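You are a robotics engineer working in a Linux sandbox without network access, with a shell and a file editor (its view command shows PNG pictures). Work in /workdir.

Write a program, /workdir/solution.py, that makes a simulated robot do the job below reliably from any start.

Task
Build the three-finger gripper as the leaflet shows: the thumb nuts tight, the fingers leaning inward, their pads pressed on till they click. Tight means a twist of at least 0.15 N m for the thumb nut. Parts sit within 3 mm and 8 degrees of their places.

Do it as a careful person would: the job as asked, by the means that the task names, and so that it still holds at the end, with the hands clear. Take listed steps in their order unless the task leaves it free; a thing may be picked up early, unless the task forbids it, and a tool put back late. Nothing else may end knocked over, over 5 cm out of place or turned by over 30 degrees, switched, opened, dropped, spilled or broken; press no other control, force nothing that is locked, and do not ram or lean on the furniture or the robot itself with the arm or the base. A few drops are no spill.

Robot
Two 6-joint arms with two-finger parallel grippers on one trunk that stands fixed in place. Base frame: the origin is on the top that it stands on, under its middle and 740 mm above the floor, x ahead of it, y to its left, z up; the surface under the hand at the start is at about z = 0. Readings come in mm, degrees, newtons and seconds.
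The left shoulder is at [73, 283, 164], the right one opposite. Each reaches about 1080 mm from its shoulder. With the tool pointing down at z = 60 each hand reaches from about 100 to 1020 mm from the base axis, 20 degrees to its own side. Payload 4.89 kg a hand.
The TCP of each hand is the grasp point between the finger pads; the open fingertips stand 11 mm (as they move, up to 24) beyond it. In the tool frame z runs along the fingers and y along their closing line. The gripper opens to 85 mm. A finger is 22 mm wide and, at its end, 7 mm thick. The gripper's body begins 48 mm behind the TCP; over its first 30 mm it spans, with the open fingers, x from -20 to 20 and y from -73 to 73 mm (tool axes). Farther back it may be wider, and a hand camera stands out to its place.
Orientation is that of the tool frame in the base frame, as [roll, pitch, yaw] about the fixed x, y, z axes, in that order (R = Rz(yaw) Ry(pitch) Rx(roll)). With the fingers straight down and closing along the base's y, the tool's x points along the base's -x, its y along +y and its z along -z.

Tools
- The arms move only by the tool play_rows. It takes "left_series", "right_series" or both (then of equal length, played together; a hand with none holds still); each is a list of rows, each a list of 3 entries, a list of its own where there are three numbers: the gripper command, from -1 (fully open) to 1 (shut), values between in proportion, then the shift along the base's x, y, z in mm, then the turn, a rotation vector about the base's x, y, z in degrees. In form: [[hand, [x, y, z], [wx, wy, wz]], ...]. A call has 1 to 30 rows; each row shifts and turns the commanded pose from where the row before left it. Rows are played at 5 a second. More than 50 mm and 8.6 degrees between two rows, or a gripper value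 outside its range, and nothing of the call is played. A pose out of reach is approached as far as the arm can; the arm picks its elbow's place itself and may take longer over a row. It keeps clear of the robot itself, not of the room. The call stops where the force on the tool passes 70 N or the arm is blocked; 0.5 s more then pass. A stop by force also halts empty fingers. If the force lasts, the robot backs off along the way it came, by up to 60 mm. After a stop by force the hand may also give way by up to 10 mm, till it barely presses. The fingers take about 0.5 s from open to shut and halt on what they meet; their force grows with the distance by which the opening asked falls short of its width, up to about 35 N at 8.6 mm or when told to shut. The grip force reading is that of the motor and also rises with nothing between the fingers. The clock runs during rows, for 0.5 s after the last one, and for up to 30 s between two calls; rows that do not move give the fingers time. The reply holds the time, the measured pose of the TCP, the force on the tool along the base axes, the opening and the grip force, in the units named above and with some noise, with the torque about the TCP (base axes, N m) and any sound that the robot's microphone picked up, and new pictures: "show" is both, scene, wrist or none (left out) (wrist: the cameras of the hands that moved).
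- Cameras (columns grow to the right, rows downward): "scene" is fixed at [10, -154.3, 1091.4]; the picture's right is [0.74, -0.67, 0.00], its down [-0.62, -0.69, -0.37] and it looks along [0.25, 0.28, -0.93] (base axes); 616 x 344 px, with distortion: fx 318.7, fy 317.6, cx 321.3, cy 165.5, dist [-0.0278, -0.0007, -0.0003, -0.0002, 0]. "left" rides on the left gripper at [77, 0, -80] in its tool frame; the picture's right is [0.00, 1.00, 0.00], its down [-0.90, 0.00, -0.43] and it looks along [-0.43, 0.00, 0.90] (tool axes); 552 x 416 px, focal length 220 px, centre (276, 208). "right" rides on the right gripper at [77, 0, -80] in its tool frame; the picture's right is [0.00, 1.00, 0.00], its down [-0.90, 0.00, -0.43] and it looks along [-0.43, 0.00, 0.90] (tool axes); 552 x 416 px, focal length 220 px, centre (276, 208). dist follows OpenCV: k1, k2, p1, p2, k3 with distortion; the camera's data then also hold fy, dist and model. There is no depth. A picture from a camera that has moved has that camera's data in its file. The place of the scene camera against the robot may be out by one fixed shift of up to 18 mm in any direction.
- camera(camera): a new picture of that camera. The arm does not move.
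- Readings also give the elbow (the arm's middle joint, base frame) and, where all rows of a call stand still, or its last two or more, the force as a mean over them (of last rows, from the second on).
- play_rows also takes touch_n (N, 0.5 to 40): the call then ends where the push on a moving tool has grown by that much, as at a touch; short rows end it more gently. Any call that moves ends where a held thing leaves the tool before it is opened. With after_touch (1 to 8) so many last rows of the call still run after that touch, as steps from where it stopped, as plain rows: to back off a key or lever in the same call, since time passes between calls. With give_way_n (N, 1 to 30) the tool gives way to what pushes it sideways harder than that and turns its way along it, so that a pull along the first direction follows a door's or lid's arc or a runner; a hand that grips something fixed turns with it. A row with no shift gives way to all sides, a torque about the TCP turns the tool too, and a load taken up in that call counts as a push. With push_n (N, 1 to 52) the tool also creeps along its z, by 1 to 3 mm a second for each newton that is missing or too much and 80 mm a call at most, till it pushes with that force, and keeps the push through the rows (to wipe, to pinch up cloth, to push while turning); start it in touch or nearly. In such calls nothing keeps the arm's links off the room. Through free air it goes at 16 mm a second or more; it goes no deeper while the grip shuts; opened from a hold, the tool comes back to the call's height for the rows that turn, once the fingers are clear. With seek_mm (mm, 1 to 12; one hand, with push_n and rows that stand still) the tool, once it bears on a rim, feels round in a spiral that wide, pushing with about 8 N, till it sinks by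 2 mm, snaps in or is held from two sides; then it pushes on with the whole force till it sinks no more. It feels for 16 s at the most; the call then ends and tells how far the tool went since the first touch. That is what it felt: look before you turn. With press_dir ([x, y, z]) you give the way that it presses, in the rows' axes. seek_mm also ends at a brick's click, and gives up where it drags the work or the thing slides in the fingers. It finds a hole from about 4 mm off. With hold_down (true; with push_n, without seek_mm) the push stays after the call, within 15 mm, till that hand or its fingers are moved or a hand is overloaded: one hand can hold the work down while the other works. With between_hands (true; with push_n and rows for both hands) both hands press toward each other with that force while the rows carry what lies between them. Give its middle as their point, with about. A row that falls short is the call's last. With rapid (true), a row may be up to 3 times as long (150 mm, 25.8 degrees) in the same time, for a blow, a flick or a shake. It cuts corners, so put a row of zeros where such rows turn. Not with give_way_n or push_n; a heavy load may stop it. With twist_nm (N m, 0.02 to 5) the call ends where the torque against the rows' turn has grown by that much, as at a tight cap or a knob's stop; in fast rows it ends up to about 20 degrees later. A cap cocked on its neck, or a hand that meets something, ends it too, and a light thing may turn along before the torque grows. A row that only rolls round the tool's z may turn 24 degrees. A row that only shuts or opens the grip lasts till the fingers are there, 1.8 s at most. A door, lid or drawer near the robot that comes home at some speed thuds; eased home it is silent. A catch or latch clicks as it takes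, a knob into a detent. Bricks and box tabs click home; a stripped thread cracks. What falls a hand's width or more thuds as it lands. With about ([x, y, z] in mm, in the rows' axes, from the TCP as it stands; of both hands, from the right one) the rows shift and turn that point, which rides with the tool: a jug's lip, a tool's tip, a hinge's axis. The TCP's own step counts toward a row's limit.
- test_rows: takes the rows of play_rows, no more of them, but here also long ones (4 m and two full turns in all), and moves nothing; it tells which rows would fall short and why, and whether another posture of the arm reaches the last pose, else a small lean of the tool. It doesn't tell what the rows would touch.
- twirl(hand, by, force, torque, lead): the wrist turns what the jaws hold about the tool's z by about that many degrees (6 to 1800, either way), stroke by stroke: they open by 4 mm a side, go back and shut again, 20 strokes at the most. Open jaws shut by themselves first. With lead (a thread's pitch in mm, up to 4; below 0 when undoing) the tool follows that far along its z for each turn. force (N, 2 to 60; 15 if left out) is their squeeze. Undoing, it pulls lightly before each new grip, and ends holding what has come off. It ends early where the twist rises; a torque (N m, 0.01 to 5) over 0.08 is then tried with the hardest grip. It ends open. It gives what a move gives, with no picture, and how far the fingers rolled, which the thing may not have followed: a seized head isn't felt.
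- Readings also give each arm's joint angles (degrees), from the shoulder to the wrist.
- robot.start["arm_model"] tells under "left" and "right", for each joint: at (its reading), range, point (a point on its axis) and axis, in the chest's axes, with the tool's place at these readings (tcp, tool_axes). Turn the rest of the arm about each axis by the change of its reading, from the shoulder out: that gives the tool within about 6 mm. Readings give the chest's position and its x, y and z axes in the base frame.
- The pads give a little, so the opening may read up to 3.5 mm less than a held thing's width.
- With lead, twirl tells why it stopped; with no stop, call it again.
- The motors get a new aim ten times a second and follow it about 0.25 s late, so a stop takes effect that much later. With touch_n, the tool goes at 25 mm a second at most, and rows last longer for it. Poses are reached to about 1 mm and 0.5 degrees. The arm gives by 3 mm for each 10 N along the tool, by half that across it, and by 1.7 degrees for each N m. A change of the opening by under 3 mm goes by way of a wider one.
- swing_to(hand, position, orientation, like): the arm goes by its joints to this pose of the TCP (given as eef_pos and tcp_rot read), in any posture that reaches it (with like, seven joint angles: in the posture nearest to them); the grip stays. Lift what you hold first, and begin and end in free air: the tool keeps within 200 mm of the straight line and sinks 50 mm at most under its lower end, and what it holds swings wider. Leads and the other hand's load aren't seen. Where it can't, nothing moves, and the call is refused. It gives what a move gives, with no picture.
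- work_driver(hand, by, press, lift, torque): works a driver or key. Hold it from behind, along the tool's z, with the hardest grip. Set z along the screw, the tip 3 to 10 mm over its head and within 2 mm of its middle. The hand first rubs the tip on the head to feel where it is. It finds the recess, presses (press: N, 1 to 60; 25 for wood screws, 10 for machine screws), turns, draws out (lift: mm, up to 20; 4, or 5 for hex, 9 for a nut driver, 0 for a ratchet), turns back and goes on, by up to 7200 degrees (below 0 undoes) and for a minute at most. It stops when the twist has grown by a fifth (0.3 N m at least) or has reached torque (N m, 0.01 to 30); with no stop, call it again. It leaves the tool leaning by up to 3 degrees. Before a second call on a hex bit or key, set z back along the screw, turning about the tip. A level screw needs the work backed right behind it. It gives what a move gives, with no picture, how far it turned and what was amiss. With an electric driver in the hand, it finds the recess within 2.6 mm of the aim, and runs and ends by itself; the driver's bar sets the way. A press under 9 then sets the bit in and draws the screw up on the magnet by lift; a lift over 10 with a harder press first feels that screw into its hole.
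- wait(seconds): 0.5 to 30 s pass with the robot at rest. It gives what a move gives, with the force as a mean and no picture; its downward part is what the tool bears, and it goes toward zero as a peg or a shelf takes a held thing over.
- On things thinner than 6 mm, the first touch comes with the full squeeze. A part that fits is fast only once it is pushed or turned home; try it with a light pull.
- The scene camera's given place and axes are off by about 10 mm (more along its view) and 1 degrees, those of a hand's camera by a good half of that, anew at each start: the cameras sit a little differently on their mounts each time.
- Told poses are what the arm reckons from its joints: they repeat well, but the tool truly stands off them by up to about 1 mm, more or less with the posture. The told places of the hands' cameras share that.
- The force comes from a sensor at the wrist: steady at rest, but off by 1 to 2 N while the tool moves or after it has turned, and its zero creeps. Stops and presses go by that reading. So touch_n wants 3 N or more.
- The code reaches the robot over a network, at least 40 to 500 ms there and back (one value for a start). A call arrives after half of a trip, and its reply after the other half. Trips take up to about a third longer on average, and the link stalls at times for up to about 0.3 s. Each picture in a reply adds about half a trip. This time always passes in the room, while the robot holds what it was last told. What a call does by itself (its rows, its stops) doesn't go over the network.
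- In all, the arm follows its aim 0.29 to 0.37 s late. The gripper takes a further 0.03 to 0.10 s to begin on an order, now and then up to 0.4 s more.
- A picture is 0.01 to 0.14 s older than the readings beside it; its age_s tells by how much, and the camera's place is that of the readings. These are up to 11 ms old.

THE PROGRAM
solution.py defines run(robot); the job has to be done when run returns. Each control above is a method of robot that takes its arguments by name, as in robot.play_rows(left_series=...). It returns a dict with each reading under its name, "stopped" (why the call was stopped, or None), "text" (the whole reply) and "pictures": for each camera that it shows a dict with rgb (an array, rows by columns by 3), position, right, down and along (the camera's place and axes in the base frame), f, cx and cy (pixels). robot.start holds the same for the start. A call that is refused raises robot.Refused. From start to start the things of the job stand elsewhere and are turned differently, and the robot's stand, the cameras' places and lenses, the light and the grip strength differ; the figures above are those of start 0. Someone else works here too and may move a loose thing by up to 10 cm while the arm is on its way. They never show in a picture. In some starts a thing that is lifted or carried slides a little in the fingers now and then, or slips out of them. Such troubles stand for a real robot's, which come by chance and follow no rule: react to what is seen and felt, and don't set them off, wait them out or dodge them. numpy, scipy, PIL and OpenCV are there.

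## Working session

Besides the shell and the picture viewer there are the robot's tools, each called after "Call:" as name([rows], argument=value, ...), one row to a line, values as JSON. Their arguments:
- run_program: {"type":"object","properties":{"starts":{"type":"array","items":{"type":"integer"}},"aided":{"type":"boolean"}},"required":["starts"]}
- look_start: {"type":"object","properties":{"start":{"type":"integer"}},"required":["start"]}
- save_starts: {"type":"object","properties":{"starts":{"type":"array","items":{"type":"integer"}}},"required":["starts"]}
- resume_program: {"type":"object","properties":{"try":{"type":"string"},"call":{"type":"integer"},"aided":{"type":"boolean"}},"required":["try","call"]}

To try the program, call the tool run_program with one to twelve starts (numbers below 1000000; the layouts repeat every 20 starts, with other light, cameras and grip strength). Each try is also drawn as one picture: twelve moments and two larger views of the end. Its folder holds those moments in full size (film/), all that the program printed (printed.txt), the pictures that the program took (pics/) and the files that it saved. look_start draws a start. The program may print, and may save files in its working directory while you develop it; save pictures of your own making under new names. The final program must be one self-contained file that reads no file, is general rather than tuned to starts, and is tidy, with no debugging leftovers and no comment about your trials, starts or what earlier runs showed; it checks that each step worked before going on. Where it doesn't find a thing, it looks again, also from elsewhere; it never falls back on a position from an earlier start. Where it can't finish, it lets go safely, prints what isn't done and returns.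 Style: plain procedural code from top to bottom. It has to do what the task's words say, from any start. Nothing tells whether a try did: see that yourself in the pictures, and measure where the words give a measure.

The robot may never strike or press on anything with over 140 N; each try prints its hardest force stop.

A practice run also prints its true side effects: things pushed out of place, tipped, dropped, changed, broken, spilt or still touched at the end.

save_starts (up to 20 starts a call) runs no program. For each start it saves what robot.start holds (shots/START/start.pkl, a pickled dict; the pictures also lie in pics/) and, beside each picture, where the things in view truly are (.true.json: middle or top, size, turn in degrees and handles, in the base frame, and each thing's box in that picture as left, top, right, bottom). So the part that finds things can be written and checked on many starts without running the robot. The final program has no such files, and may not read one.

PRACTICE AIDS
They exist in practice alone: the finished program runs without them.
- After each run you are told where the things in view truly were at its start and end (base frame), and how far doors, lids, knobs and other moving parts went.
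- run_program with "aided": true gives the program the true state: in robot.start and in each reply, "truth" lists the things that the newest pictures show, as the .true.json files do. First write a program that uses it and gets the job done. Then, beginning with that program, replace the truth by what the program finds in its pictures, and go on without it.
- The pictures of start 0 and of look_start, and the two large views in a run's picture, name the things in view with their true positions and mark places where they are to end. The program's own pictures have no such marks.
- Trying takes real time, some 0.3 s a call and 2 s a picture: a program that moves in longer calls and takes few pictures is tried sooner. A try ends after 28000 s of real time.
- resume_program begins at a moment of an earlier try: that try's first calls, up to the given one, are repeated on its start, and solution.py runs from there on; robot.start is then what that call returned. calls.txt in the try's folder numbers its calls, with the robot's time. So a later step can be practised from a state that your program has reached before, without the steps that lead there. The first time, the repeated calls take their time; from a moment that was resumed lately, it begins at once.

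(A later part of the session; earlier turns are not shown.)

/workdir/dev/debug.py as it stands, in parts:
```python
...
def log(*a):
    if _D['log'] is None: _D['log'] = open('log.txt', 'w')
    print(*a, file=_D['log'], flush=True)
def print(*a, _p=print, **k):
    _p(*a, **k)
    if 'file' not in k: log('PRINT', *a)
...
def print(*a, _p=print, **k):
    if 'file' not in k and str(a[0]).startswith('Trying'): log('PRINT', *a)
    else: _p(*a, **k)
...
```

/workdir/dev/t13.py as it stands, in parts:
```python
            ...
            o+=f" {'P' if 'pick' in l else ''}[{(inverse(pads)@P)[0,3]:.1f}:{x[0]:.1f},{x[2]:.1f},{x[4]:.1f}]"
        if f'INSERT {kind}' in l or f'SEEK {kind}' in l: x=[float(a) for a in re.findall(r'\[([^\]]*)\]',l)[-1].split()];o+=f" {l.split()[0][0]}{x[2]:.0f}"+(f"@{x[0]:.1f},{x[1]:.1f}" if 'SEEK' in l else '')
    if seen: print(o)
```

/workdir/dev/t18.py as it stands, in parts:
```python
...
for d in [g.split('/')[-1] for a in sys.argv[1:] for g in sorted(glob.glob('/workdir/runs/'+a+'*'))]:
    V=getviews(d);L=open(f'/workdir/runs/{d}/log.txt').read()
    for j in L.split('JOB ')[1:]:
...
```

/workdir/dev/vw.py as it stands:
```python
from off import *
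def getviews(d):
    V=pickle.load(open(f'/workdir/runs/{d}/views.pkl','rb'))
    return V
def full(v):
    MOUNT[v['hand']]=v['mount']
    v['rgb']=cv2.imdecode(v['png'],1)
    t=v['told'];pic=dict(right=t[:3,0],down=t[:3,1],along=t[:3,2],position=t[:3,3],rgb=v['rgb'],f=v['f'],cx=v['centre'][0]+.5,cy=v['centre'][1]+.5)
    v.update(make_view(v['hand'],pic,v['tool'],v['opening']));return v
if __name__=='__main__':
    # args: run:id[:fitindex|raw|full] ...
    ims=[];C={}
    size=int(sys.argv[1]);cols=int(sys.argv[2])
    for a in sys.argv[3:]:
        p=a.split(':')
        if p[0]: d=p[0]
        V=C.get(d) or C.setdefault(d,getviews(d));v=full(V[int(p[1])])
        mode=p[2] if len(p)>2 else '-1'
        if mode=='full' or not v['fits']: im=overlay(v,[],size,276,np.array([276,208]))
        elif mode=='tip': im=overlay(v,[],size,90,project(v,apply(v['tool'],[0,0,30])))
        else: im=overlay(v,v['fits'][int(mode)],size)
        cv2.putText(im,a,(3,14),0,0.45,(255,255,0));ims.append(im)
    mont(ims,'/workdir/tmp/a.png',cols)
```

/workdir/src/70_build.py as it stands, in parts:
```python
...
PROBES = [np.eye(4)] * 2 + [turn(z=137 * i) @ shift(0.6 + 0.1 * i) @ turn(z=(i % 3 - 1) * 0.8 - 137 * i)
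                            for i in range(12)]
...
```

View /workdir/tmp/a.png

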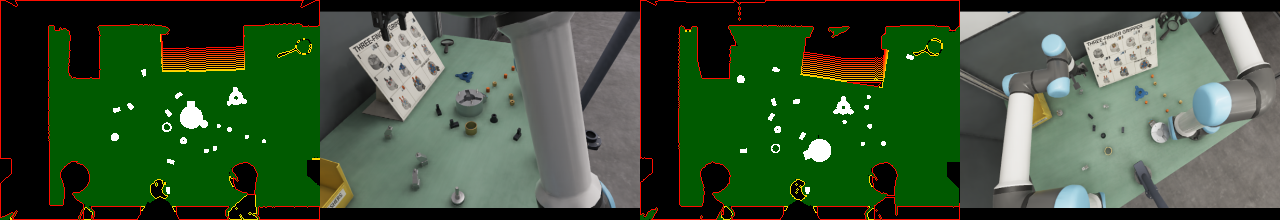

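```bash
cd /workdir/dev; cat > t22.py <<'E'
from vw import *
import re,collections
def nums(l): return np.array([float(x) for x in re.findall(r'\[([^\]]*)\]',l)[-1].split()])
for kind in ('liner','pad'):
  for d in [g.split('/')[-1] for a in sys.argv[1:] for g in sorted(glob.glob('/workdir/runs/'+a+'*'))]:
    L=open(f'/workdir/runs/{d}/log.txt').read();o=[]
    for j in L.split('JOB ')[1:]:
        k,h=j.split()[:2]
        if k!=kind or 'INSERT' not in j: continue
        ls=j.split('\n');I=[i for i,l in enumerate(ls) if 'INSERT' in l]
        p=nums([l for l in ls if 'HAND pick' in l][0]);hd=nums([l for l in ls[:I[0]] if 'HAND held' in l][-1])
        if k=='liner':
            S=[nums(l) for l in ls[:I[1] if len(I)>1 else None] if 'SEEK' in l]
            o.append(f"{h[0]} p{p[:2].round(1)} h{hd[:2].round(1)} i{nums(ls[I[0]])[:3].round(1)}"+(f" s{S[1][:3].round(1)}" if len(S)>1 else ''))
        else: o.append(f"{h[0]}{len(I)} h{(p+hd)[:2].round(1)} {(PROBES[len(I)-1][:2,3]+nums(ls[I[-1]])[:2]).round(1)}")
    print(d[9:],re.sub(' +',' ',' | '.join(o)).replace('[ ','['))
E
python3 t22.py 024 025
```

```text
0 l p[0.1 -0.5] h[-0.4 -0.2] i[0.2 -0. 0.3]
12 l p[0.1 0.3] h[-0.3 -0.1] i[-0.6 0.1 -18.4] s[4.6 0.1 -11. ] | r p[0.3 0.5] h[-0.2 0. ] i[-0.2 0.4 -18.4] s[0.7 0.1 -5. ]
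14 r p[0.2 -0. ] h[-0.4 -0.3] i[-0.4 0.1 -17.3] s[0.1 -0.4 -4.6] | l p[0.2 -0.2] h[-0.8 -0.3] i[-0.4 -0.5 -0.4]
15 l p[0.1 0. ] h[0.3 0.4] i[-0. 0.4 -17.7] s[1.1 0.7 -3.7] | l p[0. -0.1] h[0.4 -0.2] i[-0.1 0.1 -18.4] s[0.8 0.6 -5.1]
16 l p[0. -0.] h[-0.7 0. ] i[-0.4 -0.3 -0.1]
17 l p[-0. -0.8] h[-0.6 0.2] i[0.1 -0.2 -0.1]
19 l p[0. -0.2] h[-0.6 -0.2] i[0.1 -0.3 0. ]
3 l p[0.1 -0. ] h[-0.3 -0. ] i[-0. -0.3 0.7]
7 l p[0.2 0.4] h[-0.4 0.1] i[-0.5 -0.2 0. ]
21 l p[-0. -0.] h[-0.4 -0.1] i[-0.2 -0. 0.2]
22 l p[-0. -0.6] h[-0.4 0.1] i[0.1 -0.2 0.3]
24 l p[0.1 -0.3] h[-0.2 -0.1] i[-0.2 -0.4 -0.6]
25 r p[0. 0.8] h[-0.2 -0.1] i[0.8 0.4 0.2]
26 r p[0. 0.5] h[-0.5 -0. ] i[0.1 0.5 0.1]
28 l p[-0.6 -0.2] h[1. -0.2] i[-0.2 -0.2 -18.1] s[-1. -1.7 1.3]
29 r p[-0.1 0.4] h[0.1 -0. ] i[0.3 0.4 0.2]
30 l p[-0.2 0.1] h[-0.6 -0.5] i[0. 0. 0.2]
31 l p[0.2 -0. ] h[-1. -0.7] i[-0.3 -0.3 -6.2] s[-1.1 -1.1 1.7]
33 r p[-0. -0.1] h[-0.5 -1. ] i[0.1 -0.1 -18.5] s[5.7 0. -11.6] | r p[-0.2 0.2] h[0.2 -0.9] i[-0.6 0.5 -18.5] s[-0.9 -1.3 -16.5] | r p[-0.1 -0.3] h[0.6 -0.1] i[-0.1 -0.3 -18.7] s[4.7 -0.4 -12. ] | r p[-0. 0.4] h[0.3 -1.5] i[0.3 -0. -17.9] s[5.6 -0.5 -12.2] | r p[-0.1 -0.9] h[-0.2 0.6] i[-0.4 -0.5 -18.2] s[-0. -0.6 1.7]
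38 l p[0. 0.2] h[0. -0.1] i[-0. -0.2 -18.2] s[5.1 -0.5 -10.8] | r p[-0.1 0.1] h[-0.3 -0.3] i[-0.4 0. -0.1]
0 l1 h[0.1 -0.3] [-0.4 -0.6] | r1 h[-0.9 -0.7] [-0.7 -0.2] | r14 h[0.3 -0.4] [1.3 1.6] | l1 h[-0. 0.] [0.2 0.5]
12 r1 h[-0.1 0.7] [0.3 0.7] | r1 h[-1. 0.3] [-0.9 0.6] | r1 h[0. 0.7] [-0. 0.]
14 l2 h[-0.5 0.2] [0.3 -1.2] | r2 h[-1.2 -0.5] [-0.4 -1. ] | l2 h[-2.1 -0. ] [-0.4 0.7]
15 r1 h[-0.7 0.8] [-0.6 0.5] | r1 h[-0.1 0.5] [0.2 0.4] | l1 h[-0.6 0.1] [-0.1 0. ]
16 l2 h[-1.2 0.2] [-0.5 -0. ] | r1 h[-1. -0.5] [-0.3 -0.2] | r1 h[-0.8 -0.7] [-0.7 -0.3]
17 r2 h[-0.4 -0.6] [-0.3 -1. ] | r7 h[-2.6 -0.8] [-1. -0.9] | r1 h[0. -0.8] [0.1 0. ]
19 l1 h[-0.1 0.2] [-0.3 -0.1] | r1 h[-0.7 0.3] [-0.8 0.7] | l1 h[-0.4 0.3] [-0.1 0.1]
3 r1 h[1.2 0.4] [-0.1 -0. ] | r1 h[0.2 0.2] [-0.4 -0.7] | r1 h[-0.2 -0.5] [-0.4 -0.6]
7 r1 h[-0.5 0.2] [0.2 -0.4] | r1 h[-0.1 -0.1] [-0.7 -0.3] | l1 h[-0. 0.2] [-0. -0.3]
21 r3 h[0.2 0.2] [0.5 -0.6] | r1 h[-1.2 0.5] [-0.3 0.3] | r5 h[0.4 0.1] [0.1 -0.6]
22 r5 h[-0.1 -0.6] [-0.4 -1. ] | l1 h[-0.8 -0.6] [-0.7 -0.2] | r4 h[-0.8 -0.6] [-0.8 0.3]
24 
25 r3 h[0.3 0.7] [0.8 0. ] | r2 h[-1.7 1. ] [-0.4 0.1] | r4 h[-0.2 1. ] [-0.6 0.6]
26 r2 h[-1. -0.] [0.1 -0. ] | r4 h[-2. 0.1] [-0.7 0.3] | r1 h[-0.7 0.6] [-0.3 0.8]
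28 r1 h[-0.8 -0.5] [-0.5 0. ] | r2 h[-1.1 -0.7] [-0.6 -0.5] | r2 h[-0.8 -0.4] [0.1 -0.1]
29 r1 h[-1.5 0.5] [-0.3 -0.3] | r4 h[-0.6 0.6] [-1. 1.2] | r1 h[-1.8 0.8] [0.6 0.7]
30 r2 h[-0.6 0.2] [0.7 -0.8] | r1 h[-0.6 -0.3] [-0.8 -0.7] | r3 h[-0. 0.2] [0.7 0.2]
31 r1 h[-1.8 0.4] [-1. 0.4] | r1 h[-1. -0.1] [-0.5 -0.6] | r1 h[-0.6 0.7] [-0.3 0.7]
33 r2 h[-1.3 -0.6] [-0.8 -1.4] | r1 h[-0.2 -0.3] [-0.7 -0. ] | r1 h[-0.6 -0.8] [-0.2 -0.4]
38 r2 h[-0.7 -0.2] [-0.4 -1. ] | r4 h[-0.8 0.3] [-1.1 0.7] | r1 h[-0.7 0.6] [-0.1 0.5]
```

```bash
cd /workdir && wc -l src/*.py && cat src/50_survey.py
```

```text
  208 src/10_shapes.py
  134 src/20_fit.py
  213 src/30_colour.py
  254 src/40_move.py
  120 src/50_survey.py
  100 src/55_stray.py
  307 src/60_handle.py
  306 src/70_build.py
 1642 total
# ---------------------------------------------------------------- looking for the kit

OUTLOOKS = ((330, 540, 90), (420, 440, 0), (420, 130, 0), (300, 280, -30), (220, 130, 60))


def survey(height=320, swing=0):
    """Pictures of the whole table from both hands."""
    views = []
    for hand, side in SIDE.items():
        make_room(hand)
        GAP[hand] = 85
        for x, y, yaw in OUTLOOKS:
            path = route(hand, AIM[hand], shift(x, side * y, height) @ turn(z=side * yaw + swing) @ DOWN)
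            if in_reach(hand, path):
                move(hand, path)
                views.append(look(hand))
    return views


def look_around(hand, point, height, count=3):
    """Pictures of a place from sides as different as the arm can reach."""
    make_room(hand)
    cloud, poses = obstacles(hand), []
    for rise, ahead in ((0, 30), (40, -40), (110, -80), (200, -80)):
        poses = [shift(*point[:2], height + rise) @ turn(z=yaw) @ shift(ahead) @ DOWN for yaw in range(0, 360, 30)]
        poses = [pose for pose in poses if handy(hand, pose) and abs(posture(hand, pose)[2]) < 135
                 and clearance(pose, 85, cloud) > 15 and in_reach(hand, route(hand, AIM[hand], pose))]
        if len(poses) > count:
            break
    poses.sort(key=lambda pose: posture(hand, pose)[2])
    views = []
    for i in np.unique(np.linspace(0, len(poses) - 1, count).round().astype(int)) if poses else ():
        travel(hand, poses[i])
        views.append(look(hand))
    return views


def calibrate(hand, thing):
    """Finds a part's pose and the camera's true seat together, from pictures taken all round."""
    kind, place = thing['kind'], thing['pose'][:3, 3]
    views = look_around(hand, place, 115)
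    sightings = [seen for view in views for seen in detect([view], [kind], place, 130)]
    if len(views) < 3 or not sightings:
        return False
    moved = apart(sightings[-1]['pose'], thing['pose']) > 30
    thing['pose'][:] = (sightings[-1] if moved else max(sightings, key=belief))['pose']
    motion, share = fit([(kind, thing['pose'])], views, (5, 5, 0, 0, 0, 5), (16, 12, 12, 8, 8, 6, 4, 3, 2, 1.5),
                        mount_slack=(5, 5, 5, 0.5, 0.5, 0.5))
    if moved or share < 0.6:
        MOUNT[hand] = np.eye(4)
        return False
    thing['pose'][:] = motion @ thing['pose']
    return True


def landmarks(hand, views):
    """The parts that a camera can be set right on: the housing, or else another large one."""
    yield from [dict(kind='housing', pose=HOUSING)] * 2
    own = [view for view in views if view['hand'] == hand]
    yield from sorted(detect(own, ['plate', 'liner', 'cone', 'piston'], known=fixed_things()), key=belief)[::-1][:4]


def find_kit():
    """Finds the housing, sets both cameras right, and then finds the loose parts."""
    LOOSE.clear()
    for swing in (0, 50, -50):
        views = survey(swing=swing)
        sightings = [thing for view in views for thing in detect([view], ['housing'])]
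        if sightings:
            HOUSING[:] = max(sightings, key=belief)['pose']
            map_table(views)
            if all(any(calibrate(hand, thing) for thing in landmarks(hand, views)) for hand in reversed(SIDE)):
                find_connection(look_around(hands_for(HOUSING)[0], HOUSING[:3, 3], 170, 2))
                list_parts(views)
                return
    raise Trouble('the kit was not found')


def follow_housing(views, least=0.5):
    """The housing stands free and creeps as it is worked on. Tells whether it is still about there."""
    for reaches in ((6, 4, 2.5, 1.5), (20, 16, 12, 8, 6, 4, 2.5, 1.5)):
        motion, share = fit(assembly(), views, ON_TABLE, reaches)
        if share > least:
            HOUSING[:] = motion @ HOUSING
            return True
    return False


def find_housing_again(hand):
    """Looks from high up for a housing that has been moved, with all that is built on it."""
    old, rough = HOUSING.copy(), []
    views = look_around(hand, old[:3, 3], 230, 2)
    for blob in [blob for view in views for blob in blobs(view)]:
        if blob['area'] > 1500 and blob['paint'] in (GREY, BLUE) and distance(blob['point'], old[:3, 3]) < 180:
            x, y, _ = on_plane(blob['view'], blob['pixel'], 52)
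            for pose in [shift(x, y) @ turn(z=heading(old) + yaw) for yaw in range(-60, 60, 12)]:
                large = [(kind, pose @ seat) for kind, seat in BUILT if kind in ('housing', 'plate')]
                motion, share = fit(large, views, (15, 15, 0, 0, 0, 8), (12, 8, 6, 4, 2.5, 1.5))
                rough.append((share, motion @ pose))
    best = 0.5
    for _, pose in sorted(rough, key=lambda entry: -entry[0])[:3]:
        for turned in [pose @ turn(z=angle) for angle in STUDS]:
            motion, share = fit([(kind, turned @ seat) for kind, seat in BUILT], views, ON_TABLE)
            if share > best + 0.005:
                best, HOUSING[:] = share, motion @ turned
    find_connection(views)


def find_connection(views):
    """Finds out under which of the housing's studs the air connection sits."""
    shares = [fit([('air connection', HOUSING @ turn(z=angle))], views, (1, 1, 0, 0, 0, 0), (2, 1.5),
                  others=assembly())[1] for angle in STUDS]
    CONNECTION[:] = turn(z=STUDS[np.argmax(shares)])


def list_parts(views):
    LOOSE[:] = detect(views, known=fixed_things())
    map_table(views)
```

```bash
cd /workdir && cat src/40_move.py
```

```text
# ---------------------------------------------------------------- what stands where

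LOOSE = []      # the parts that lie about
HOUSING = np.eye(4)
BUILT = [('housing', np.eye(4))]    # all that is put together, with its pose in the housing's frame
CONNECTION = np.eye(4)              # the air connection's pose in the housing's frame
CELL = 5
CELLS = np.stack(np.meshgrid(np.r_[-150:950:CELL], np.r_[-800:800:CELL], 0.0, indexing='ij'), -1)[:, :, 0]
BARE = np.zeros(CELLS.shape[:2], bool)
STRANGE = []    # points on the things that are not of the kit, layer by layer


def distance(points, place):
    return np.linalg.norm((points - place)[..., :2], axis=-1)


def cells_of(points):
    cells = np.round((points[:, :2] - CELLS[0, 0, :2]) / CELL).astype(int)
    return tuple(np.clip(cells, 0, np.subtract(BARE.shape, 1)).T)


def assembly():
    return [(kind, HOUSING @ seat) for kind, seat in BUILT]


def fixed_things():
    return [dict(kind=kind, pose=pose, score=1.0)
            for kind, pose in [*assembly(), ('air connection', HOUSING @ CONNECTION)]]


def map_table(views):
    """Notes where the table is bare but for the kit, and how high the other things may be."""
    taken = np.zeros_like(BARE)
    BARE[:] = False
    for view in views:
        colours = cv2.remap(view['colours'], project(view, CELLS).astype(np.float32), None,
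                            cv2.INTER_NEAREST, borderValue=HIDDEN)
        taken[colours != HIDDEN] = BARE[colours == TABLE] = True
    for kind, pose in assembly()[:1] + [(thing['kind'], thing['pose']) for thing in LOOSE]:
        radius = np.linalg.norm(creases(kind)[:, :2], axis=1).max() + 6
        BARE[distance(CELLS, pose[:3, 3]) < radius] = True
    taken &= ~BARE
    wide = ndimage.binary_dilation(ndimage.distance_transform_edt(taken) * CELL > 45, np.ones((3, 3)), 11, taken)
    heights = np.where(wide, 290, 50 * ndimage.binary_opening(taken & ~wide, np.ones((2, 2))))
    back = CELLS[ndimage.binary_erosion(BARE, iterations=8), 0].max(initial=0)
    board = ndimage.binary_opening(wide & (CELLS[..., 0] > 300) & (CELLS[..., 0] < back), np.ones((10, 70)))
    leaflet = ndimage.binary_dilation(board, np.ones((3, 3)), 5, wide)
    heights[leaflet] = np.minimum(50 + 2 * CELL * leaflet.cumsum(0), 290)[leaflet]     # it leans back
    STRANGE[:] = [CELLS[(heights > z) & ~ndimage.binary_erosion(heights > z)] + [0, 0, z] for z in range(5, 290, 20)]


def obstacles(hand, but=None):
    """Points on all that a hand may meet."""
    parts = [(thing['kind'], thing['pose']) for thing in fixed_things() + LOOSE if thing is not but]
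    shoulder = arm_base(OTHER[hand]) + [52, 130 * SIDE[hand], 0]
    parked_arm = shoulder + [apply(turn(z=angle), [80, 0, 0]) for angle in range(0, 360, 10)]
    return np.vstack(STRANGE + [parked_arm + [0, 0, z] for z in range(-70, 400, 25)]
                     + [apply(pose, skin(kind)[0][::11]) for kind, pose in parts])


def hand_boxes(opening):
    """Opposite corners of the boxes that hold one half of the hand, in the tool's frame."""
    gap, tip = opening / 2, tip_reach(opening)
    return np.array([[[-11, gap, tip - 7], [11, gap + 7.5, tip]],
                     [[-11, gap, tip - 36], [11, gap + 14, tip - 7]],
                     [[-20, gap, tip - 50], [20, gap + 33, tip - 36]],
                     [[-20, gap, -48], [20, 73, tip - 50]],
                     [[-20, -1, -78], [20, 73, -48]],
                     [[-40, -1, -290], [40, 42, -78]],
                     [[30, -1, -115], [100, 35, -68]]])


def clearance(pose, opening, cloud, load=0):
    """The gap between the hand and the cloud; a load takes up that radius round the fingertips."""
    local = apply(inverse(pose), cloud[(abs(cloud[:, :2] - pose[:2, 3]) < 320).all(1)])
    local = local[(abs(local[:, :2]) < 150).all(1)]
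    local[:, 1] = abs(local[:, 1])
    gaps = [np.linalg.norm(local - [0, 0, tip_reach(opening)], axis=1) - load] if load else []
    for low, high in hand_boxes(opening):
        out = np.maximum(low - local, local - high)
        gaps.append(np.linalg.norm(np.maximum(out, 0), axis=1) + np.minimum(out.max(1), 0))
    return np.concatenate(gaps).min(initial=50)


def lowest(pose, opening):
    """The height of the hand's lowest corner."""
    low, high = hand_boxes(opening).transpose(1, 0, 2) * [pose[2, 0], -abs(pose[2, 1]), pose[2, 2]]
    return pose[2, 3] + np.minimum(low, high).sum(1).min()


# ---------------------------------------------------------------- moving the hands

SIDE = {'left': 1, 'right': -1}
OTHER = {'left': 'right', 'right': 'left'}
DOWN = np.diag([-1.0, 1, -1, 1])    # fingers down, camera towards the robot
ARM = 800                           # upper arm and forearm, nearly straight
WRIST, WRIST_OFFSET = 242, 133      # the wrist's distance from the TCP and from the arm's plane
HIGH = 370                          # at this height a hand clears all that stands on the table
PARKED = {hand: shift(555, 480 * side, HIGH) @ DOWN for hand, side in SIDE.items()}     # upper arm upright
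NOW = {}        # the robot and its latest readings
AIM = {}        # per hand: the commanded pose
HEARD = []      # the sounds since it was last cleared
GAP = {}        # per hand: the commanded opening


class Trouble(Exception):
    """A step did not go as it should."""


def call(control, **arguments):
    try:
        reply = getattr(NOW['robot'], control)(**arguments)
    except NOW['robot'].Refused as refusal:
        raise Trouble(f'{control} was refused: {refusal}') from refusal
    NOW.update(reply)
    HEARD.append(str(reply.get('heard', '')))


def tool(hand):
    pose = shift(*NOW[hand + '_eef_pos'])
    pose[:3, :3] = Rotation.from_euler('xyz', NOW[hand + '_tcp_rot'], degrees=True).as_matrix()
    return pose


def hands_for(pose):
    """Both hands, the nearer one first."""
    return sorted(SIDE, key=lambda hand: -SIDE[hand] * pose[1, 3])


def arm_base(hand):
    return NOW['chest position'] + np.dot(NOW['arm_model'][hand]['point'][0], NOW['chest axes'])


def rows_along(hand, path, stride=45, swing=8.4):
    rows = []
    for here, there in zip([AIM[hand], *path], path):
        move, spin = there[:3, 3] - here[:3, 3], turn_of(there @ inverse(here))
        count = max(1, math.ceil(np.linalg.norm(move) / stride), math.ceil(np.linalg.norm(spin) / swing))
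        rows += [[1 - GAP[hand] / 42.5, (move / count).round(4).tolist(), (spin / count).round(4).tolist()]] * count
    return rows


def miss(hand, pose):
    off = inverse(pose) @ tool(hand)
    return max(np.linalg.norm(off[:3, 3]), 2 * np.linalg.norm(turn_of(off)))


def play(hand, path, stride=45, swing=8.4, **options):
    """Moves a hand through the poses; tells whether it got to the last."""
    rows = rows_along(hand, [*path, path[-1]], stride, swing)
    for first in range(0, len(rows), 30):
        call('play_rows', **{hand + '_series': rows[first:first + 30]}, **options)
        if NOW['stopped']:
            break
    AIM[hand] = tool(hand) if NOW['stopped'] or miss(hand, path[-1]) > 1 else path[-1]
    return not NOW['stopped'] and miss(hand, path[-1]) < 4


def move(hand, path, **options):
    """Moves a hand through the poses, and makes up for an arm that sprang as a load came off it."""
    if play(hand, path, **options):
        return
    if NOW['stopped'] or miss(hand, path[-1]) > 10 or not play(hand, path[-1:], **options):
        raise Trouble((NOW['stopped'] or f'the {hand} hand did not get to its aim').split(';')[0])


def settle(hand, pose):
    """Comes at a pose again and again until the hand stands right on it."""
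    move(hand, [pose])
    for _ in range(5):
        off = tool(hand)[:3, 3] - pose[:3, 3]
        if math.hypot(*off[:2]) < 0.33:
            return
        AIM[hand] = shift(*0.5 * off) @ AIM[hand]
        move(hand, [shift(2.5, 0) @ pose, shift(0, 2.5) @ pose, pose])


def set_gap(hand, opening):
    GAP[hand] = opening
    play(hand, [AIM[hand]])
    return NOW[hand + '_grip_width']


def in_reach(hand, path):
    try:
        reply = NOW['robot'].test_rows(**{hand + '_series': rows_along(hand, path, 1000, 180)})
    except NOW['robot'].Refused:
        return False
    return 'every row is in reach' in reply['text']


def arm_heading(hand, radius, bearing):
    return bearing + SIDE[hand] * math.degrees(math.asin(min(1, WRIST_OFFSET / radius)))


def posture(hand, pose):
    """The wrist's distance and bearing from the arm's base, its roll, and the tool's lean about two axes."""
    tilt = unit(np.cross([0, 0, -1], pose[:3, 2])) * lean(pose @ DOWN)
    x, y, _ = apply(pose, [0, 0, -WRIST]) - arm_base(hand)
    radius, bearing = math.hypot(x, y), math.degrees(math.atan2(y, x))
    ahead = arm_heading(hand, radius, bearing)
    roll = wrap(heading(turn(*-tilt) @ pose @ DOWN) - ahead)
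    return np.array([radius, bearing, roll, *apply(turn(z=-ahead), tilt)[:2]])


def pose_at(hand, stance, height):
    """The tool's pose in that posture, drawn in as far as the arm's length demands."""
    radius, bearing, roll, sideways, inward = stance
    slope = turn(sideways, inward)
    out, down = 100 * unit(slope[[2, 0], 2])    # the link between forearm and wrist
    rise = height + WRIST * slope[2, 2] + down - arm_base(hand)[2]
    radius = min(radius, math.hypot(math.sqrt(ARM ** 2 - rise ** 2) + out, WRIST_OFFSET))
    pose = turn(z=arm_heading(hand, radius, bearing)) @ slope @ turn(z=roll) @ DOWN
    x, y, _ = arm_base(hand) + apply(turn(z=bearing), [radius, 0, 0]) + WRIST * pose[:3, 2]
    return shift(x, y, height) @ pose


def handy(hand, pose):
    """Whether a pose is away from the joints' ends and keeps the forearm well off the table."""
    radius, _, roll, _, inward = posture(hand, pose)
    return 215 < radius < 890 and abs(roll) < 160 and inward > lean(pose @ DOWN) - 85


def route(hand, start, end, cloud=None, load=0):
    """Up, round the arm's base as low as the cloud allows, and down."""
    a, b = posture(hand, start), posture(hand, end)
    for height in np.r_[max(start[2, 3], end[2, 3], 95 + load):HIGH:25, HIGH]:
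        if cloud is None or all(clearance(pose_at(hand, stance, height), 50, cloud, load) > 15
                                for stance in np.linspace(a, b, 24)):
            break
    corners = 2 + int(max(abs(a - b)[1:] / [16, 45, 25, 25]))
    return [pose_at(hand, stance, height) for stance in np.linspace(a, b, corners)] + [end]


def park(hand):
    if not np.allclose(AIM[hand], PARKED[hand], atol=5):
        move(hand, route(hand, AIM[hand], PARKED[hand]))


def make_room(hand):
    park(OTHER[hand])


def travel(hand, end, load=0):
    make_room(hand)
    low = route(hand, AIM[hand], end, obstacles(hand), load)
    move(hand, low if in_reach(hand, low) else route(hand, AIM[hand], end))


def look(hand):
    call('play_rows', **{hand + '_series': rows_along(hand, [AIM[hand]])}, show='wrist')
    return make_view(hand, NOW['pictures'][hand], tool(hand), NOW[hand + '_grip_width'])
```

```bash
cd /workdir && cat src/60_handle.py src/55_stray.py
```

```text
# ---------------------------------------------------------------- choosing a grip

ANY, FLAT, ACROSS = range(0, 360, 30), (0, 180), (90, 270)
# Per kind: where it can be gripped, as (place, width, yaws of the hand). The first serves to fit it.
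HOLDS = {'liner': [(shift(z=25), 43.6, ANY), (shift(z=13), 43.6, ANY)],
         'piston': [(shift(z=42), 9.8, ANY), (shift(z=46), 9.8, ANY), (shift(z=10), 36.4, ANY)],
         'cone': [(shift(z=17.5), 20, ANY), (shift(z=20), 20, ANY), (shift(z=1.5), 31.6, ANY)],
         'jaw': [(shift(9.6, 0, 21), 9.8, FLAT), (shift(9.6, 0, 26), 9.8, FLAT), (shift(9.6, 0, 26), 12, ACROSS),
                 (shift(-6, 0, 7), 15.6, FLAT)],
         'plate': [(shift(z=12), 28.8, ANY), (shift(z=15), 28.8, ANY)]
         + [(turn(z=a) @ shift(44, 0, 2.5), 21, FLAT) for a in STUDS],
         'nut': [(shift(z=14), 20.4, ANY), (shift(z=10), 20.4, ANY), (shift(z=6.5), 20.4, ANY)],
         'finger': [(shift(z=10), 18, FLAT), (shift(10, 0, 34), 14, FLAT),
                    (shift(8, 0, 32) @ turn(y=35), 17.5, ACROSS), (shift(14, 0, 48.7), 6, ANY)],
         'pad': [(shift(z=11), 16.8, ANY), (shift(z=14), 16.8, ANY), (shift(z=4), 16.8, ANY)]}
PLAY = 16       # by how much the fingers open wider than what they are to grip
STANDOFF = 70   # from how far a grasp is looked at
LOAD = {'plate': 58, 'piston': 45, 'finger': 45}    # the room that the larger parts take in the hand
SHORT = {'liner': 21.5, 'nut': 6}   # these are brought only so near their seats; then they slide or are screwed
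TRIED = []      # the tool poses that have been tried for the step in hand


def grip_pose(hold, yaw, tilt=0):
    """The tool in the part's frame, with the fingertips 5 mm beyond the hold."""
    place, width, _ = hold
    return place @ turn(z=yaw) @ turn(y=tilt) @ DOWN @ shift(z=5 - tip_reach(width))


def backed(pose, by=STANDOFF):
    return pose @ shift(z=-by)


def visit(hand, start, pose):
    return route(hand, start, backed(pose)) + [pose, backed(pose)]


def ranked(hand, choices, cloud, least=0):
    """Of (tool pose, opening, cost, detail), those that are free: first the cheap, roomy and easy ones."""
    rated = []
    for pose, opening, cost, detail in choices:
        if handy(hand, pose) and lowest(pose, opening) > 0.5:
            room = clearance(pose, opening, cloud)
            if room > least:
                room = min(room, clearance(backed(pose, 20), opening, cloud), clearance(backed(pose), 85, cloud))
            cost += 30 * sum(apart(old, pose) < 20 and np.linalg.norm(turn_of(inverse(old) @ pose)) < 25 for old in TRIED)
            if room > least:
                rated.append((cost - min(room, 20) + abs(posture(hand, pose)[2]) / 40, len(rated), pose, detail))
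    return [entry[2:] for entry in sorted(rated)]


def plan_fitting(thing, seat):
    """A hand and a grip from straight above that take the part to its seat."""
    kind, hold = thing['kind'], HOLDS[thing['kind']][0]
    grips, width = [grip_pose(hold, yaw) for yaw in hold[2]], hold[1]
    seats = [seat @ turn(z=yaw) for yaw in range(0, 360, PERIOD.get(kind, 30))]
    for hand in hands_for(thing['pose']) if lean(thing['pose']) < 5 and 'astray' not in thing else ():
        cloud = obstacles(hand, thing)
        for pick, grip in ranked(hand, [(thing['pose'] @ grip, width + PLAY, 0, grip) for grip in grips], cloud):
            make_room(hand)
            way = visit(hand, AIM[hand], pick)
            places = [(backed(HOUSING @ turned @ grip, SHORT.get(kind, 0)), width + 4, 0, turned)
                      for turned in seats]
            for place, turned in ranked(hand, places, cloud) if in_reach(hand, way) else ():
                if in_reach(hand, way + visit(hand, way[-1], place)):
                    return dict(hand=hand, kind=kind, grip=grip, width=width, opening=width + PLAY,
                                rest=rests(kind)[0], seat=turned)
    return None


def free_spots(cloud):
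    """Bare places on the table that both hands reach with ease, the roomiest first."""
    clear = BARE.copy()
    clear[cells_of(cloud)] = False
    room = np.minimum(ndimage.distance_transform_edt(clear) * CELL, 80)
    room -= np.linalg.norm((CELLS - [330, 0, 0]) / [20, 40, 1], axis=2)
    for hand in SIDE:
        room[abs(distance(CELLS, arm_base(hand)) - 570) > 250] = -99
    for _ in range(3):
        spot = CELLS[np.unravel_index(room.argmax(), room.shape)]
        room[np.linalg.norm(CELLS - spot, axis=2) < 80] = -99
        yield spot


def shifting_grips(kind, pose, rest, play=PLAY):
    """The grips that suit a part both as it lies and as it is to lie, as choices for ranked.

    With less than the usual play, they also take it with the very edges of the fingers.
    """
    tilts = range(-180, 180, 15 if lean(pose) < 5 else 5)
    asides, count = ((0, -3, 3, -6, 6), 1) if play == PLAY else ((0, -4, 4, -8, 8), 5)
    for rank, hold in enumerate(HOLDS[kind]):
        _, width, yaws = hold
        for centred in [grip_pose(hold, yaw, tilt) for yaw in yaws for tilt in tilts]:
            slant, grips = max(lean(lying @ centred @ DOWN) for lying in (pose, rest)), []
            for aside in asides if slant < 70 else ():
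                grip = centred @ shift(aside)
                x, y, z = apply(inverse(grip), skin(kind)[0]).T
                shoulder = z[(abs(x) < 11.5) & (abs(y) > width / 2 + 1)].min(initial=99)
                back = max(0, tip_reach(width) + 1.5 - shoulder,
                           *[(lowest(lying @ grip, width) - 1) / (lying @ grip)[2, 2] for lying in (pose, rest)])
                if back < 2.5:
                    grips.append((4 * back + abs(aside) / 2, back, aside))
            for cost, back, aside in sorted(grips)[:count]:
                grip = backed(centred @ shift(aside), back)
                cost += slant / 3 + 40 * abs((pose @ grip)[2, 1]) + 2 * rank + 10 * (width < 8)
                job = dict(kind=kind, grip=grip, width=width, opening=width + play, rest=rest)
                yield pose @ grip, job['opening'], cost, job


def better_rests(kind, pose, by=25):
    return [rest for rest in sorted(rests(kind), key=lean) if lean(rest) < max(1, lean(pose) - by)]


def find_spot(job, cloud, way=()):
    """A free place where the hand can set its part down after going that way, and take it up again."""
    hand, kind, rest = job['hand'], job['kind'], job['rest']
    spots = [shift(*spot) @ turn(z=yaw) @ rest for spot in free_spots(cloud) for yaw in ANY]
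    places = [(spot @ job['grip'], job['opening'], i // len(ANY) * 3, spot) for i, spot in enumerate(spots)]
    onward = [choice for better in better_rests(kind, rest) if lean(rest) > 1
              for choice in shifting_grips(kind, rest, better)]
    for place, spot in ranked(hand, places, cloud):
        regrips = [(spot @ inverse(rest) @ pose, *more) for pose, *more in onward]
        if onward and not any(ranked(side, regrips, cloud, 15) for side in SIDE):
            continue
        if in_reach(hand, [*way, *visit(hand, way[-1] if way else AIM[hand], place)]):
            return spot
    return None


def plan_shifting(thing):
    """A hand and any grip that take the part to a better place, standing it up as far as they can."""
    kind, pose = thing['kind'], thing['pose']
    for play, least in ((PLAY, 2), (6, 2), (6, -4)):
        for rest in better_rests(kind, pose, -35):
            choices = list(shifting_grips(kind, pose, rest, play))
            for hand in hands_for(thing['pose']):
                cloud = obstacles(hand, thing)
                for pick, job in ranked(hand, choices, cloud, least):
                    make_room(hand)
                    job, way = dict(job, hand=hand), visit(hand, AIM[hand], pick)
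                    if in_reach(hand, way) and find_spot(job, cloud, way) is not None:
                        return job
    return None


# ---------------------------------------------------------------- picking up and setting down

def confirm(thing, views, least):
    """Refines a loose part's pose in close views, and makes sure that it is still there."""
    if 'astray' in thing:
        motion, share = fit([(thing['kind'], thing['pose'])], views[-1:], (2, 2, 0, 0, 0, 0), others=assembly())
        log('    confirm stray', round(share, 2))
        if share < least - 0.1:
            raise Trouble(f'the {thing["kind"]} is not where it was')
        thing['pose'] = motion @ thing['pose']
        return
    seen = judge(thing['kind'], thing['pose'], views[-1:], (8, 6, 4, 2.5, 1.5))
    log('    confirm', thing['kind'], len(views), vec(inverse(thing['pose']) @ seen['pose']), round(seen['score'], 2))
    if seen['score'] < least:
        raise Trouble(f'the {thing["kind"]} is not where it was')
    thing['pose'] = fit([(thing['kind'], seen['pose'])], views, ON_TABLE, (4, 2.5, 1.5))[0] @ seen['pose']
    if set_right_way_up(thing, views, close=len(views) > 1):
        LOOSE.append(thing)
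        raise Trouble(f'the {thing["kind"]} lies the other way up')


def holds(job):
    return GAP[job['hand']] == 0 and NOW[job['hand'] + '_grip_width'] > 3


def see_in_hand(job, view, tipped=False):
    """The pose of the held part as the view shows it, and the share of its edges that were found."""
    pose, fits = view['tool'] @ inverse(job['grip']), []
    pads = view['tool'] @ shift(z=tip_reach(job['width']) - 5)
    slack, guesses = (3, 0.5, 0, 0, 0, 0), [np.eye(4)]
    if tipped:
        slack, guesses = (3, 0.5, 2, 0, 5, 0), [turn(y=angle) for angle in range(-30, 31, 10)]
    elif job['kind'] == 'plate':
        slack, guesses = (3, 0.5, 0, 0, 0, 4), [turn(z=angle) for angle in range(-24, 25, 6)]
    for start in [pads @ guess @ inverse(pads) @ pose for guess in guesses]:
        motion, share = fit([(job['kind'], start)], [view], slack, (8, 5, 3, 2, 1.5), frame=pads)
        fits.append((motion @ start, share))
    best = max(fits, key=lambda entry: entry[1])
    log('    HAND', _sys._getframe(1).f_code.co_name, job['kind'], view['id'], vec(inverse(pads) @ best[0] @ inverse(pose) @ pads), round(best[1], 2))
    return best


def approach(thing, job):
    TRIED.append(thing['pose'] @ job['grip'])
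    travel(job['hand'], backed(TRIED[-1]))
    LOOSE[:] = [other for other in LOOSE if other is not thing]


def pick_up(thing, job):
    hand, kind, grip = job['hand'], job['kind'], job['grip']
    GAP[hand] = 85
    approach(thing, job)
    views = [look(hand)]
    confirm(thing, views, 0.5)
    GAP[hand] = job['opening']
    move(hand, [backed(thing['pose'] @ grip, 50)])
    if not play(hand, [thing['pose'] @ grip], touch_n=6):
        if miss(hand, thing['pose'] @ grip) > 3:
            raise Trouble(f'the fingers met something on their way to the {kind}')
        grip = backed(grip, miss(hand, thing['pose'] @ grip))
    confirm(thing, views + [look(hand)], 0.35)
    if apart(tool(hand), thing['pose'] @ grip) > 1:
        move(hand, [thing['pose'] @ grip])
    if abs(set_gap(hand, 0) - job['width']) > 3:
        set_gap(hand, job['opening'])
        raise Trouble(f'the fingers did not close on the {kind}')
    off = inverse(thing['pose'] @ grip) @ tool(hand)
    job['grip'] = grip @ shift(off[0, 3], 0, off[2, 3])
    if 'seat' in job:
        view = look(hand)
        job['grip'] = inverse(see_in_hand(job, view)[0]) @ view['tool']
    if 'astray' in thing and not play(hand, [shift(z=20) @ AIM[hand]], stride=3, touch_n=8):
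        set_gap(hand, job['opening'])
        raise Trouble(f'the {kind} is caught on the work')
    move(hand, [shift(z=8) @ AIM[hand], backed(AIM[hand])], stride=25)


def check_hold(job):
    if not holds(job):
        raise Trouble(f'the {job["kind"]} slipped out of the fingers')


def held_pose(job, view):
    """Where the view shows the part in the fingers; it has to be where they took it."""
    check_hold(job)
    kind, taken = job['kind'], view['tool'] @ inverse(job['grip'])
    pose, share = see_in_hand(job, view)
    if share < 0.4 or apart(pose, taken) > 2.2:
        job['grip'] = inverse(see_in_hand(job, view, tipped=True)[0]) @ view['tool']
        raise Trouble(f'the {kind} slid in the fingers')
    pixels = project(view, apply(pose, creases(kind)[:, :3]))
    cv2.fillConvexPoly(view['free'], cv2.convexHull(np.round(pixels).astype(np.int32)), 0)
    return pose


def set_down(job):
    """Puts the part that the hand holds on a free place on the table."""
    hand, kind, spot = job['hand'], job['kind'], find_spot(job, obstacles(job['hand']))
    if spot is None:
        raise Trouble(f'there is no room to set the {kind} down')
    place = spot @ job['grip']
    travel(hand, backed(place), LOAD.get(kind, 32))
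    if play(hand, [shift(z=15) @ place], touch_n=6):
        play(hand, [shift(z=-10) @ place], stride=2, touch_n=3)
    check_hold(job)
    set_gap(hand, job['opening'])
    move(hand, [backed(shift(z=2) @ AIM[hand])], stride=25)
    LOOSE.append(dict(kind=kind, pose=spot, score=1.0))


def let_go(hand):
    """Opens the fingers a little and takes them out from among the parts."""
    set_gap(hand, min(85, NOW[hand + '_grip_width'] + 7))
    if AIM[hand][2, 3] < 150:
        play(hand, [backed(AIM[hand])], stride=20)
    GAP[hand] = 85


def cramp(point):
    """By how much a housing at this place would be too near the arms' bases and the post between them."""
    needs = [(arm_base(hand), 350) for hand in SIDE] + [(np.zeros(3), 190)]
    return sum(max(0, need - distance(point, place)) for place, need in needs)


def free_slides(here):
    """The shifts that the housing, with its air connection, can make without meeting anything."""
    body = CELLS[(distance(CELLS, here) < 58) | (distance(CELLS, here) < 100) & ~BARE]
    clear = ndimage.binary_closing(BARE) | (distance(CELLS, here) < 100)
    for thing in LOOSE:
        clear[cells_of(apply(thing['pose'], skin(thing['kind'])[0]))] &= thing['score'] < 0.5
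    roomy = ndimage.binary_erosion(clear, iterations=3)
    for angle in range(0, 360, 10):
        for length in range(10, 200, 10):
            slide = apply(turn(z=angle), [length, 0, 0])
            if not (roomy if length > 20 else clear)[cells_of(body + slide)].all():
                break
            yield slide


def draw_housing_out():
    """Slides a housing that stands cramped to where the hands have room, with a finger in its bore."""
    here = HOUSING[:3, 3]
    slide = min(free_slides(here), key=lambda way: cramp(here + way) + 0.2 * np.linalg.norm(way), default=0)
    if cramp(here) - cramp(here + slide) < 25:
        return False
    for hand in hands_for(HOUSING):
        cloud, bore = obstacles(hand), (shift(z=37), 0, ANY)
        choices = [(HOUSING @ grip_pose(bore, yaw) @ turn(y=tilt) @ shift(-0.2 * tilt), 0, abs(tilt), None)
                   for yaw in ANY for tilt in (0, -15, 15)]
        for start, _ in ranked(hand, choices, cloud):
            make_room(hand)
            end = shift(*slide + 8 * unit(slide)) @ start
            eased = shift(*slide) @ start
            way = visit(hand, AIM[hand], start) + [end, backed(end)]
            if clearance(shift(z=45) @ end, 0, cloud) > 0 and in_reach(hand, way):
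                GAP[hand] = 0
                travel(hand, backed(start))
                if follow_housing([look(hand)]) and play(hand, [start], touch_n=6):
                    play(hand, [end, eased], stride=5, touch_n=35)
                move(hand, [backed(AIM[hand])], stride=20)
                return True
    return False
# ---------------------------------------------------------------- finding a part that fell on the work

@functools.cache
def aspects(kind):
    """Directions all round the part, and for each its outline about its middle."""
    eyes = unit(np.random.default_rng(0).normal(size=(300, 3)))
    edges = [outline(kind, middle(kind) + 180 * eye) - [*middle(kind), 0, 0, 0] for eye in eyes]
    return eyes, np.array([edge[np.linspace(0, len(edge) - 1, 48).astype(int)] for edge in edges])


def stray_signs(view, kind, parts):
    """Maps of the edges in eight directions, and of the kind's colour, that the known parts do not explain."""
    on_edge, in_colour = np.zeros((2, *view['free'].shape), np.uint8)
    for i, (other, pose) in enumerate(parts):
        match = find_edges(view, other, pose, 1.5, parts[:i] + parts[i + 1:])
        for x, y in match['found'] if match else ():
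            cv2.circle(on_edge, (round(x), round(y)), 2, 1, -1)
        for x, y in project(view, apply(pose, skin(other)[0])) if PAINT[other][0] == PAINT[kind][0] else ():
            cv2.circle(in_colour, (round(x), round(y)), 3, 1, -1)
    slope = np.stack(np.gradient(view['tone'], axis=(1, 0)), -1)
    angles = np.arange(8) * np.pi / 8
    across = np.linalg.norm(slope @ [-np.sin(angles), np.cos(angles)], axis=2)
    steepest = across.max(2, keepdims=True) + 1e-6
    edges = np.clip((steepest - 2) / 5, 0, 1) * (across / steepest) ** 6 * (1 - 0.7 * on_edge[..., None])
    edges = cv2.GaussianBlur(cv2.dilate(edges, np.ones((3, 3))), (0, 0), 1.5)
    colour = (colours_for(view, PAINT[kind][0]) == PAINT[kind][0]) * (1 - 0.5 * in_colour)
    signs = np.dstack([edges - 0.4 * np.roll(edges, 4, axis=2), colour]).astype(np.float32)
    signs[view['free'] == 0] = 0.2
    return signs


def stray_match(kind, turns, centres, view, signs):
    """For many supposed poses at once: how well the view's signs bear each out, up to 1."""
    eyes, outlines = aspects(kind)
    edge = outlines[(np.einsum('nij,ni->nj', turns, camera(view)[:3, 3] - centres) @ eyes.T).argmax(1)]
    body = skin(kind)[0][::len(skin(kind)[0]) // 23] - middle(kind)
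    pixels, ahead, spots = [project(view, points @ turns.transpose(0, 2, 1) + centres[:, None])
                            for points in (edge[..., :3], edge[..., :3] + edge[..., 3:], body)]
    direction = np.arctan2(*(ahead - pixels).T[::-1]) * 8 / np.pi
    shares = []
    for places, layer in ((pixels, direction.round().astype(int) % 8), (spots, 8)):
        columns, rows = np.clip(places.round(), 0, np.subtract(signs.shape[1::-1], 1)).astype(int).T
        shares.append(signs[rows, columns, layer].mean(0))
    return np.average(shares, axis=0, weights=(1, 0.3 if PAINT[kind][0] == GREY else 1))


def solid_cubes(parts):
    """The table and the parts as a grid of 2 mm cubes round the housing."""
    grid = np.stack(np.meshgrid(*[np.r_[-120:120:2]] * 2, np.r_[-1:160:2], indexing='ij'), -1) + HOUSING[:3, 3]
    return np.any([grid[..., 2] < 0] + [inside(kind, apply(inverse(pose), grid)) for kind, pose in parts], 0)


def cubes_of(kind, turns, centres):
    """For many supposed poses at once: where points just under the part's surface fall in that grid."""
    points, normals = [values[::len(values) // 97] for values in skin(kind)]
    body = (points - normals - middle(kind)) @ turns.transpose(0, 2, 1) + centres[:, None]
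    return tuple(np.clip((body - HOUSING[:3, 3] + [121, 121, 2]) / 2, 0, [119, 119, 80]).astype(int).T)


def stray_score(kind, turns, centres, evidence, solid):
    match = np.mean([stray_match(kind, turns, centres, view, signs) for view, signs in evidence], axis=0)
    return match - 2 * solid[cubes_of(kind, turns, centres)].mean(0)


def stray_guesses(kind, seat, evidence, solid):
    """The likeliest poses on and beside the work: many are drawn by lot, and the best are bettered."""
    lot, count = np.random.default_rng(0), 40000
    lying = Rotation.from_matrix(np.array(rests(kind))[lot.integers(len(rests(kind)), size=count), :3, :3])
    tipped = Rotation.from_rotvec(lot.normal(size=(count, 3)) * lot.choice([0, 0.3, 1], (count, 1)))
    turns = (Rotation.from_rotvec(np.outer(lot.uniform(0, 2 * np.pi, count), [0, 0, 1])) * tipped * lying).as_matrix()
    centres = HOUSING[:3, 3] + lot.normal(size=(count, 3)) * [38, 38, 0] + [0, 0, 80]
    x, y, z = cubes_of(kind, turns, centres)
    centres[:, 2] += 2 * ((solid * np.arange(solid.shape[2])).max(2)[x, y] - z).max(0) + 3     # until it rests
    turns[:50], centres[:50] = seat[:3, :3], apply(seat, middle(kind)) + np.outer(range(50), [0, 0, 1])
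    for keep, spread in ((200, 4), (200, 3), (100, 3), (100, 2), (50, 2), (50, 1), (12, 0)):
        score = stray_score(kind, turns, centres, evidence, solid).reshape(-1, 50)
        best = (score.argmax(1) + 50 * np.arange(len(score)))[np.argsort(-score.max(1))[:keep]]
        change = lot.normal(size=(50 * keep, 6)) * spread * (np.arange(50 * keep) % 50)[:, None] ** 0.5 / 7
        turns = Rotation.from_rotvec(0.07 * change[:, 3:]).as_matrix() @ turns[best.repeat(50)]
        centres = centres[best.repeat(50)] + change[:, :3]
    return [shift(*centre) @ turn(*turn_of(axes)) @ shift(*-middle(kind))
            for axes, centre in zip(turns[::50], centres[::50])]


def find_stray(kind, seat, views):
    """The part of that kind that the views show lying anyhow on or against the work."""
    parts = [(thing['kind'], thing['pose']) for thing in fixed_things() + LOOSE
             if belief(thing) > 0.55 and apart(thing['pose'], HOUSING) < 180]
    evidence, solid, things = [(view, stray_signs(view, kind, parts)) for view in views], solid_cubes(parts), []
    for pose in stray_guesses(kind, seat, evidence, solid):
        centre = pose @ shift(*middle(kind))
        motion, share = fit([(kind, pose)], views, (2, 2, 2, 6, 6, 6 * (kind not in ROUND)), (4, 2.5, 1.5),
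                            frame=centre, others=parts)
        centre = motion @ centre @ turn(y=180 * (kind == 'liner' and lean(centre) > 90))    # its ends are alike
        if kind in ROUND:
            centre = centre @ turn(z=math.degrees(math.atan2(-centre[2, 1], -centre[2, 0])))
        score = math.sqrt(share) * stray_score(kind, centre[None, :3, :3], centre[None, :3, 3], evidence, solid)[0]
        things.append(dict(kind=kind, pose=centre @ shift(*-middle(kind)), score=score, astray=True))
        set_right_way_up(things[-1], views)
    return max(things, key=belief)
```

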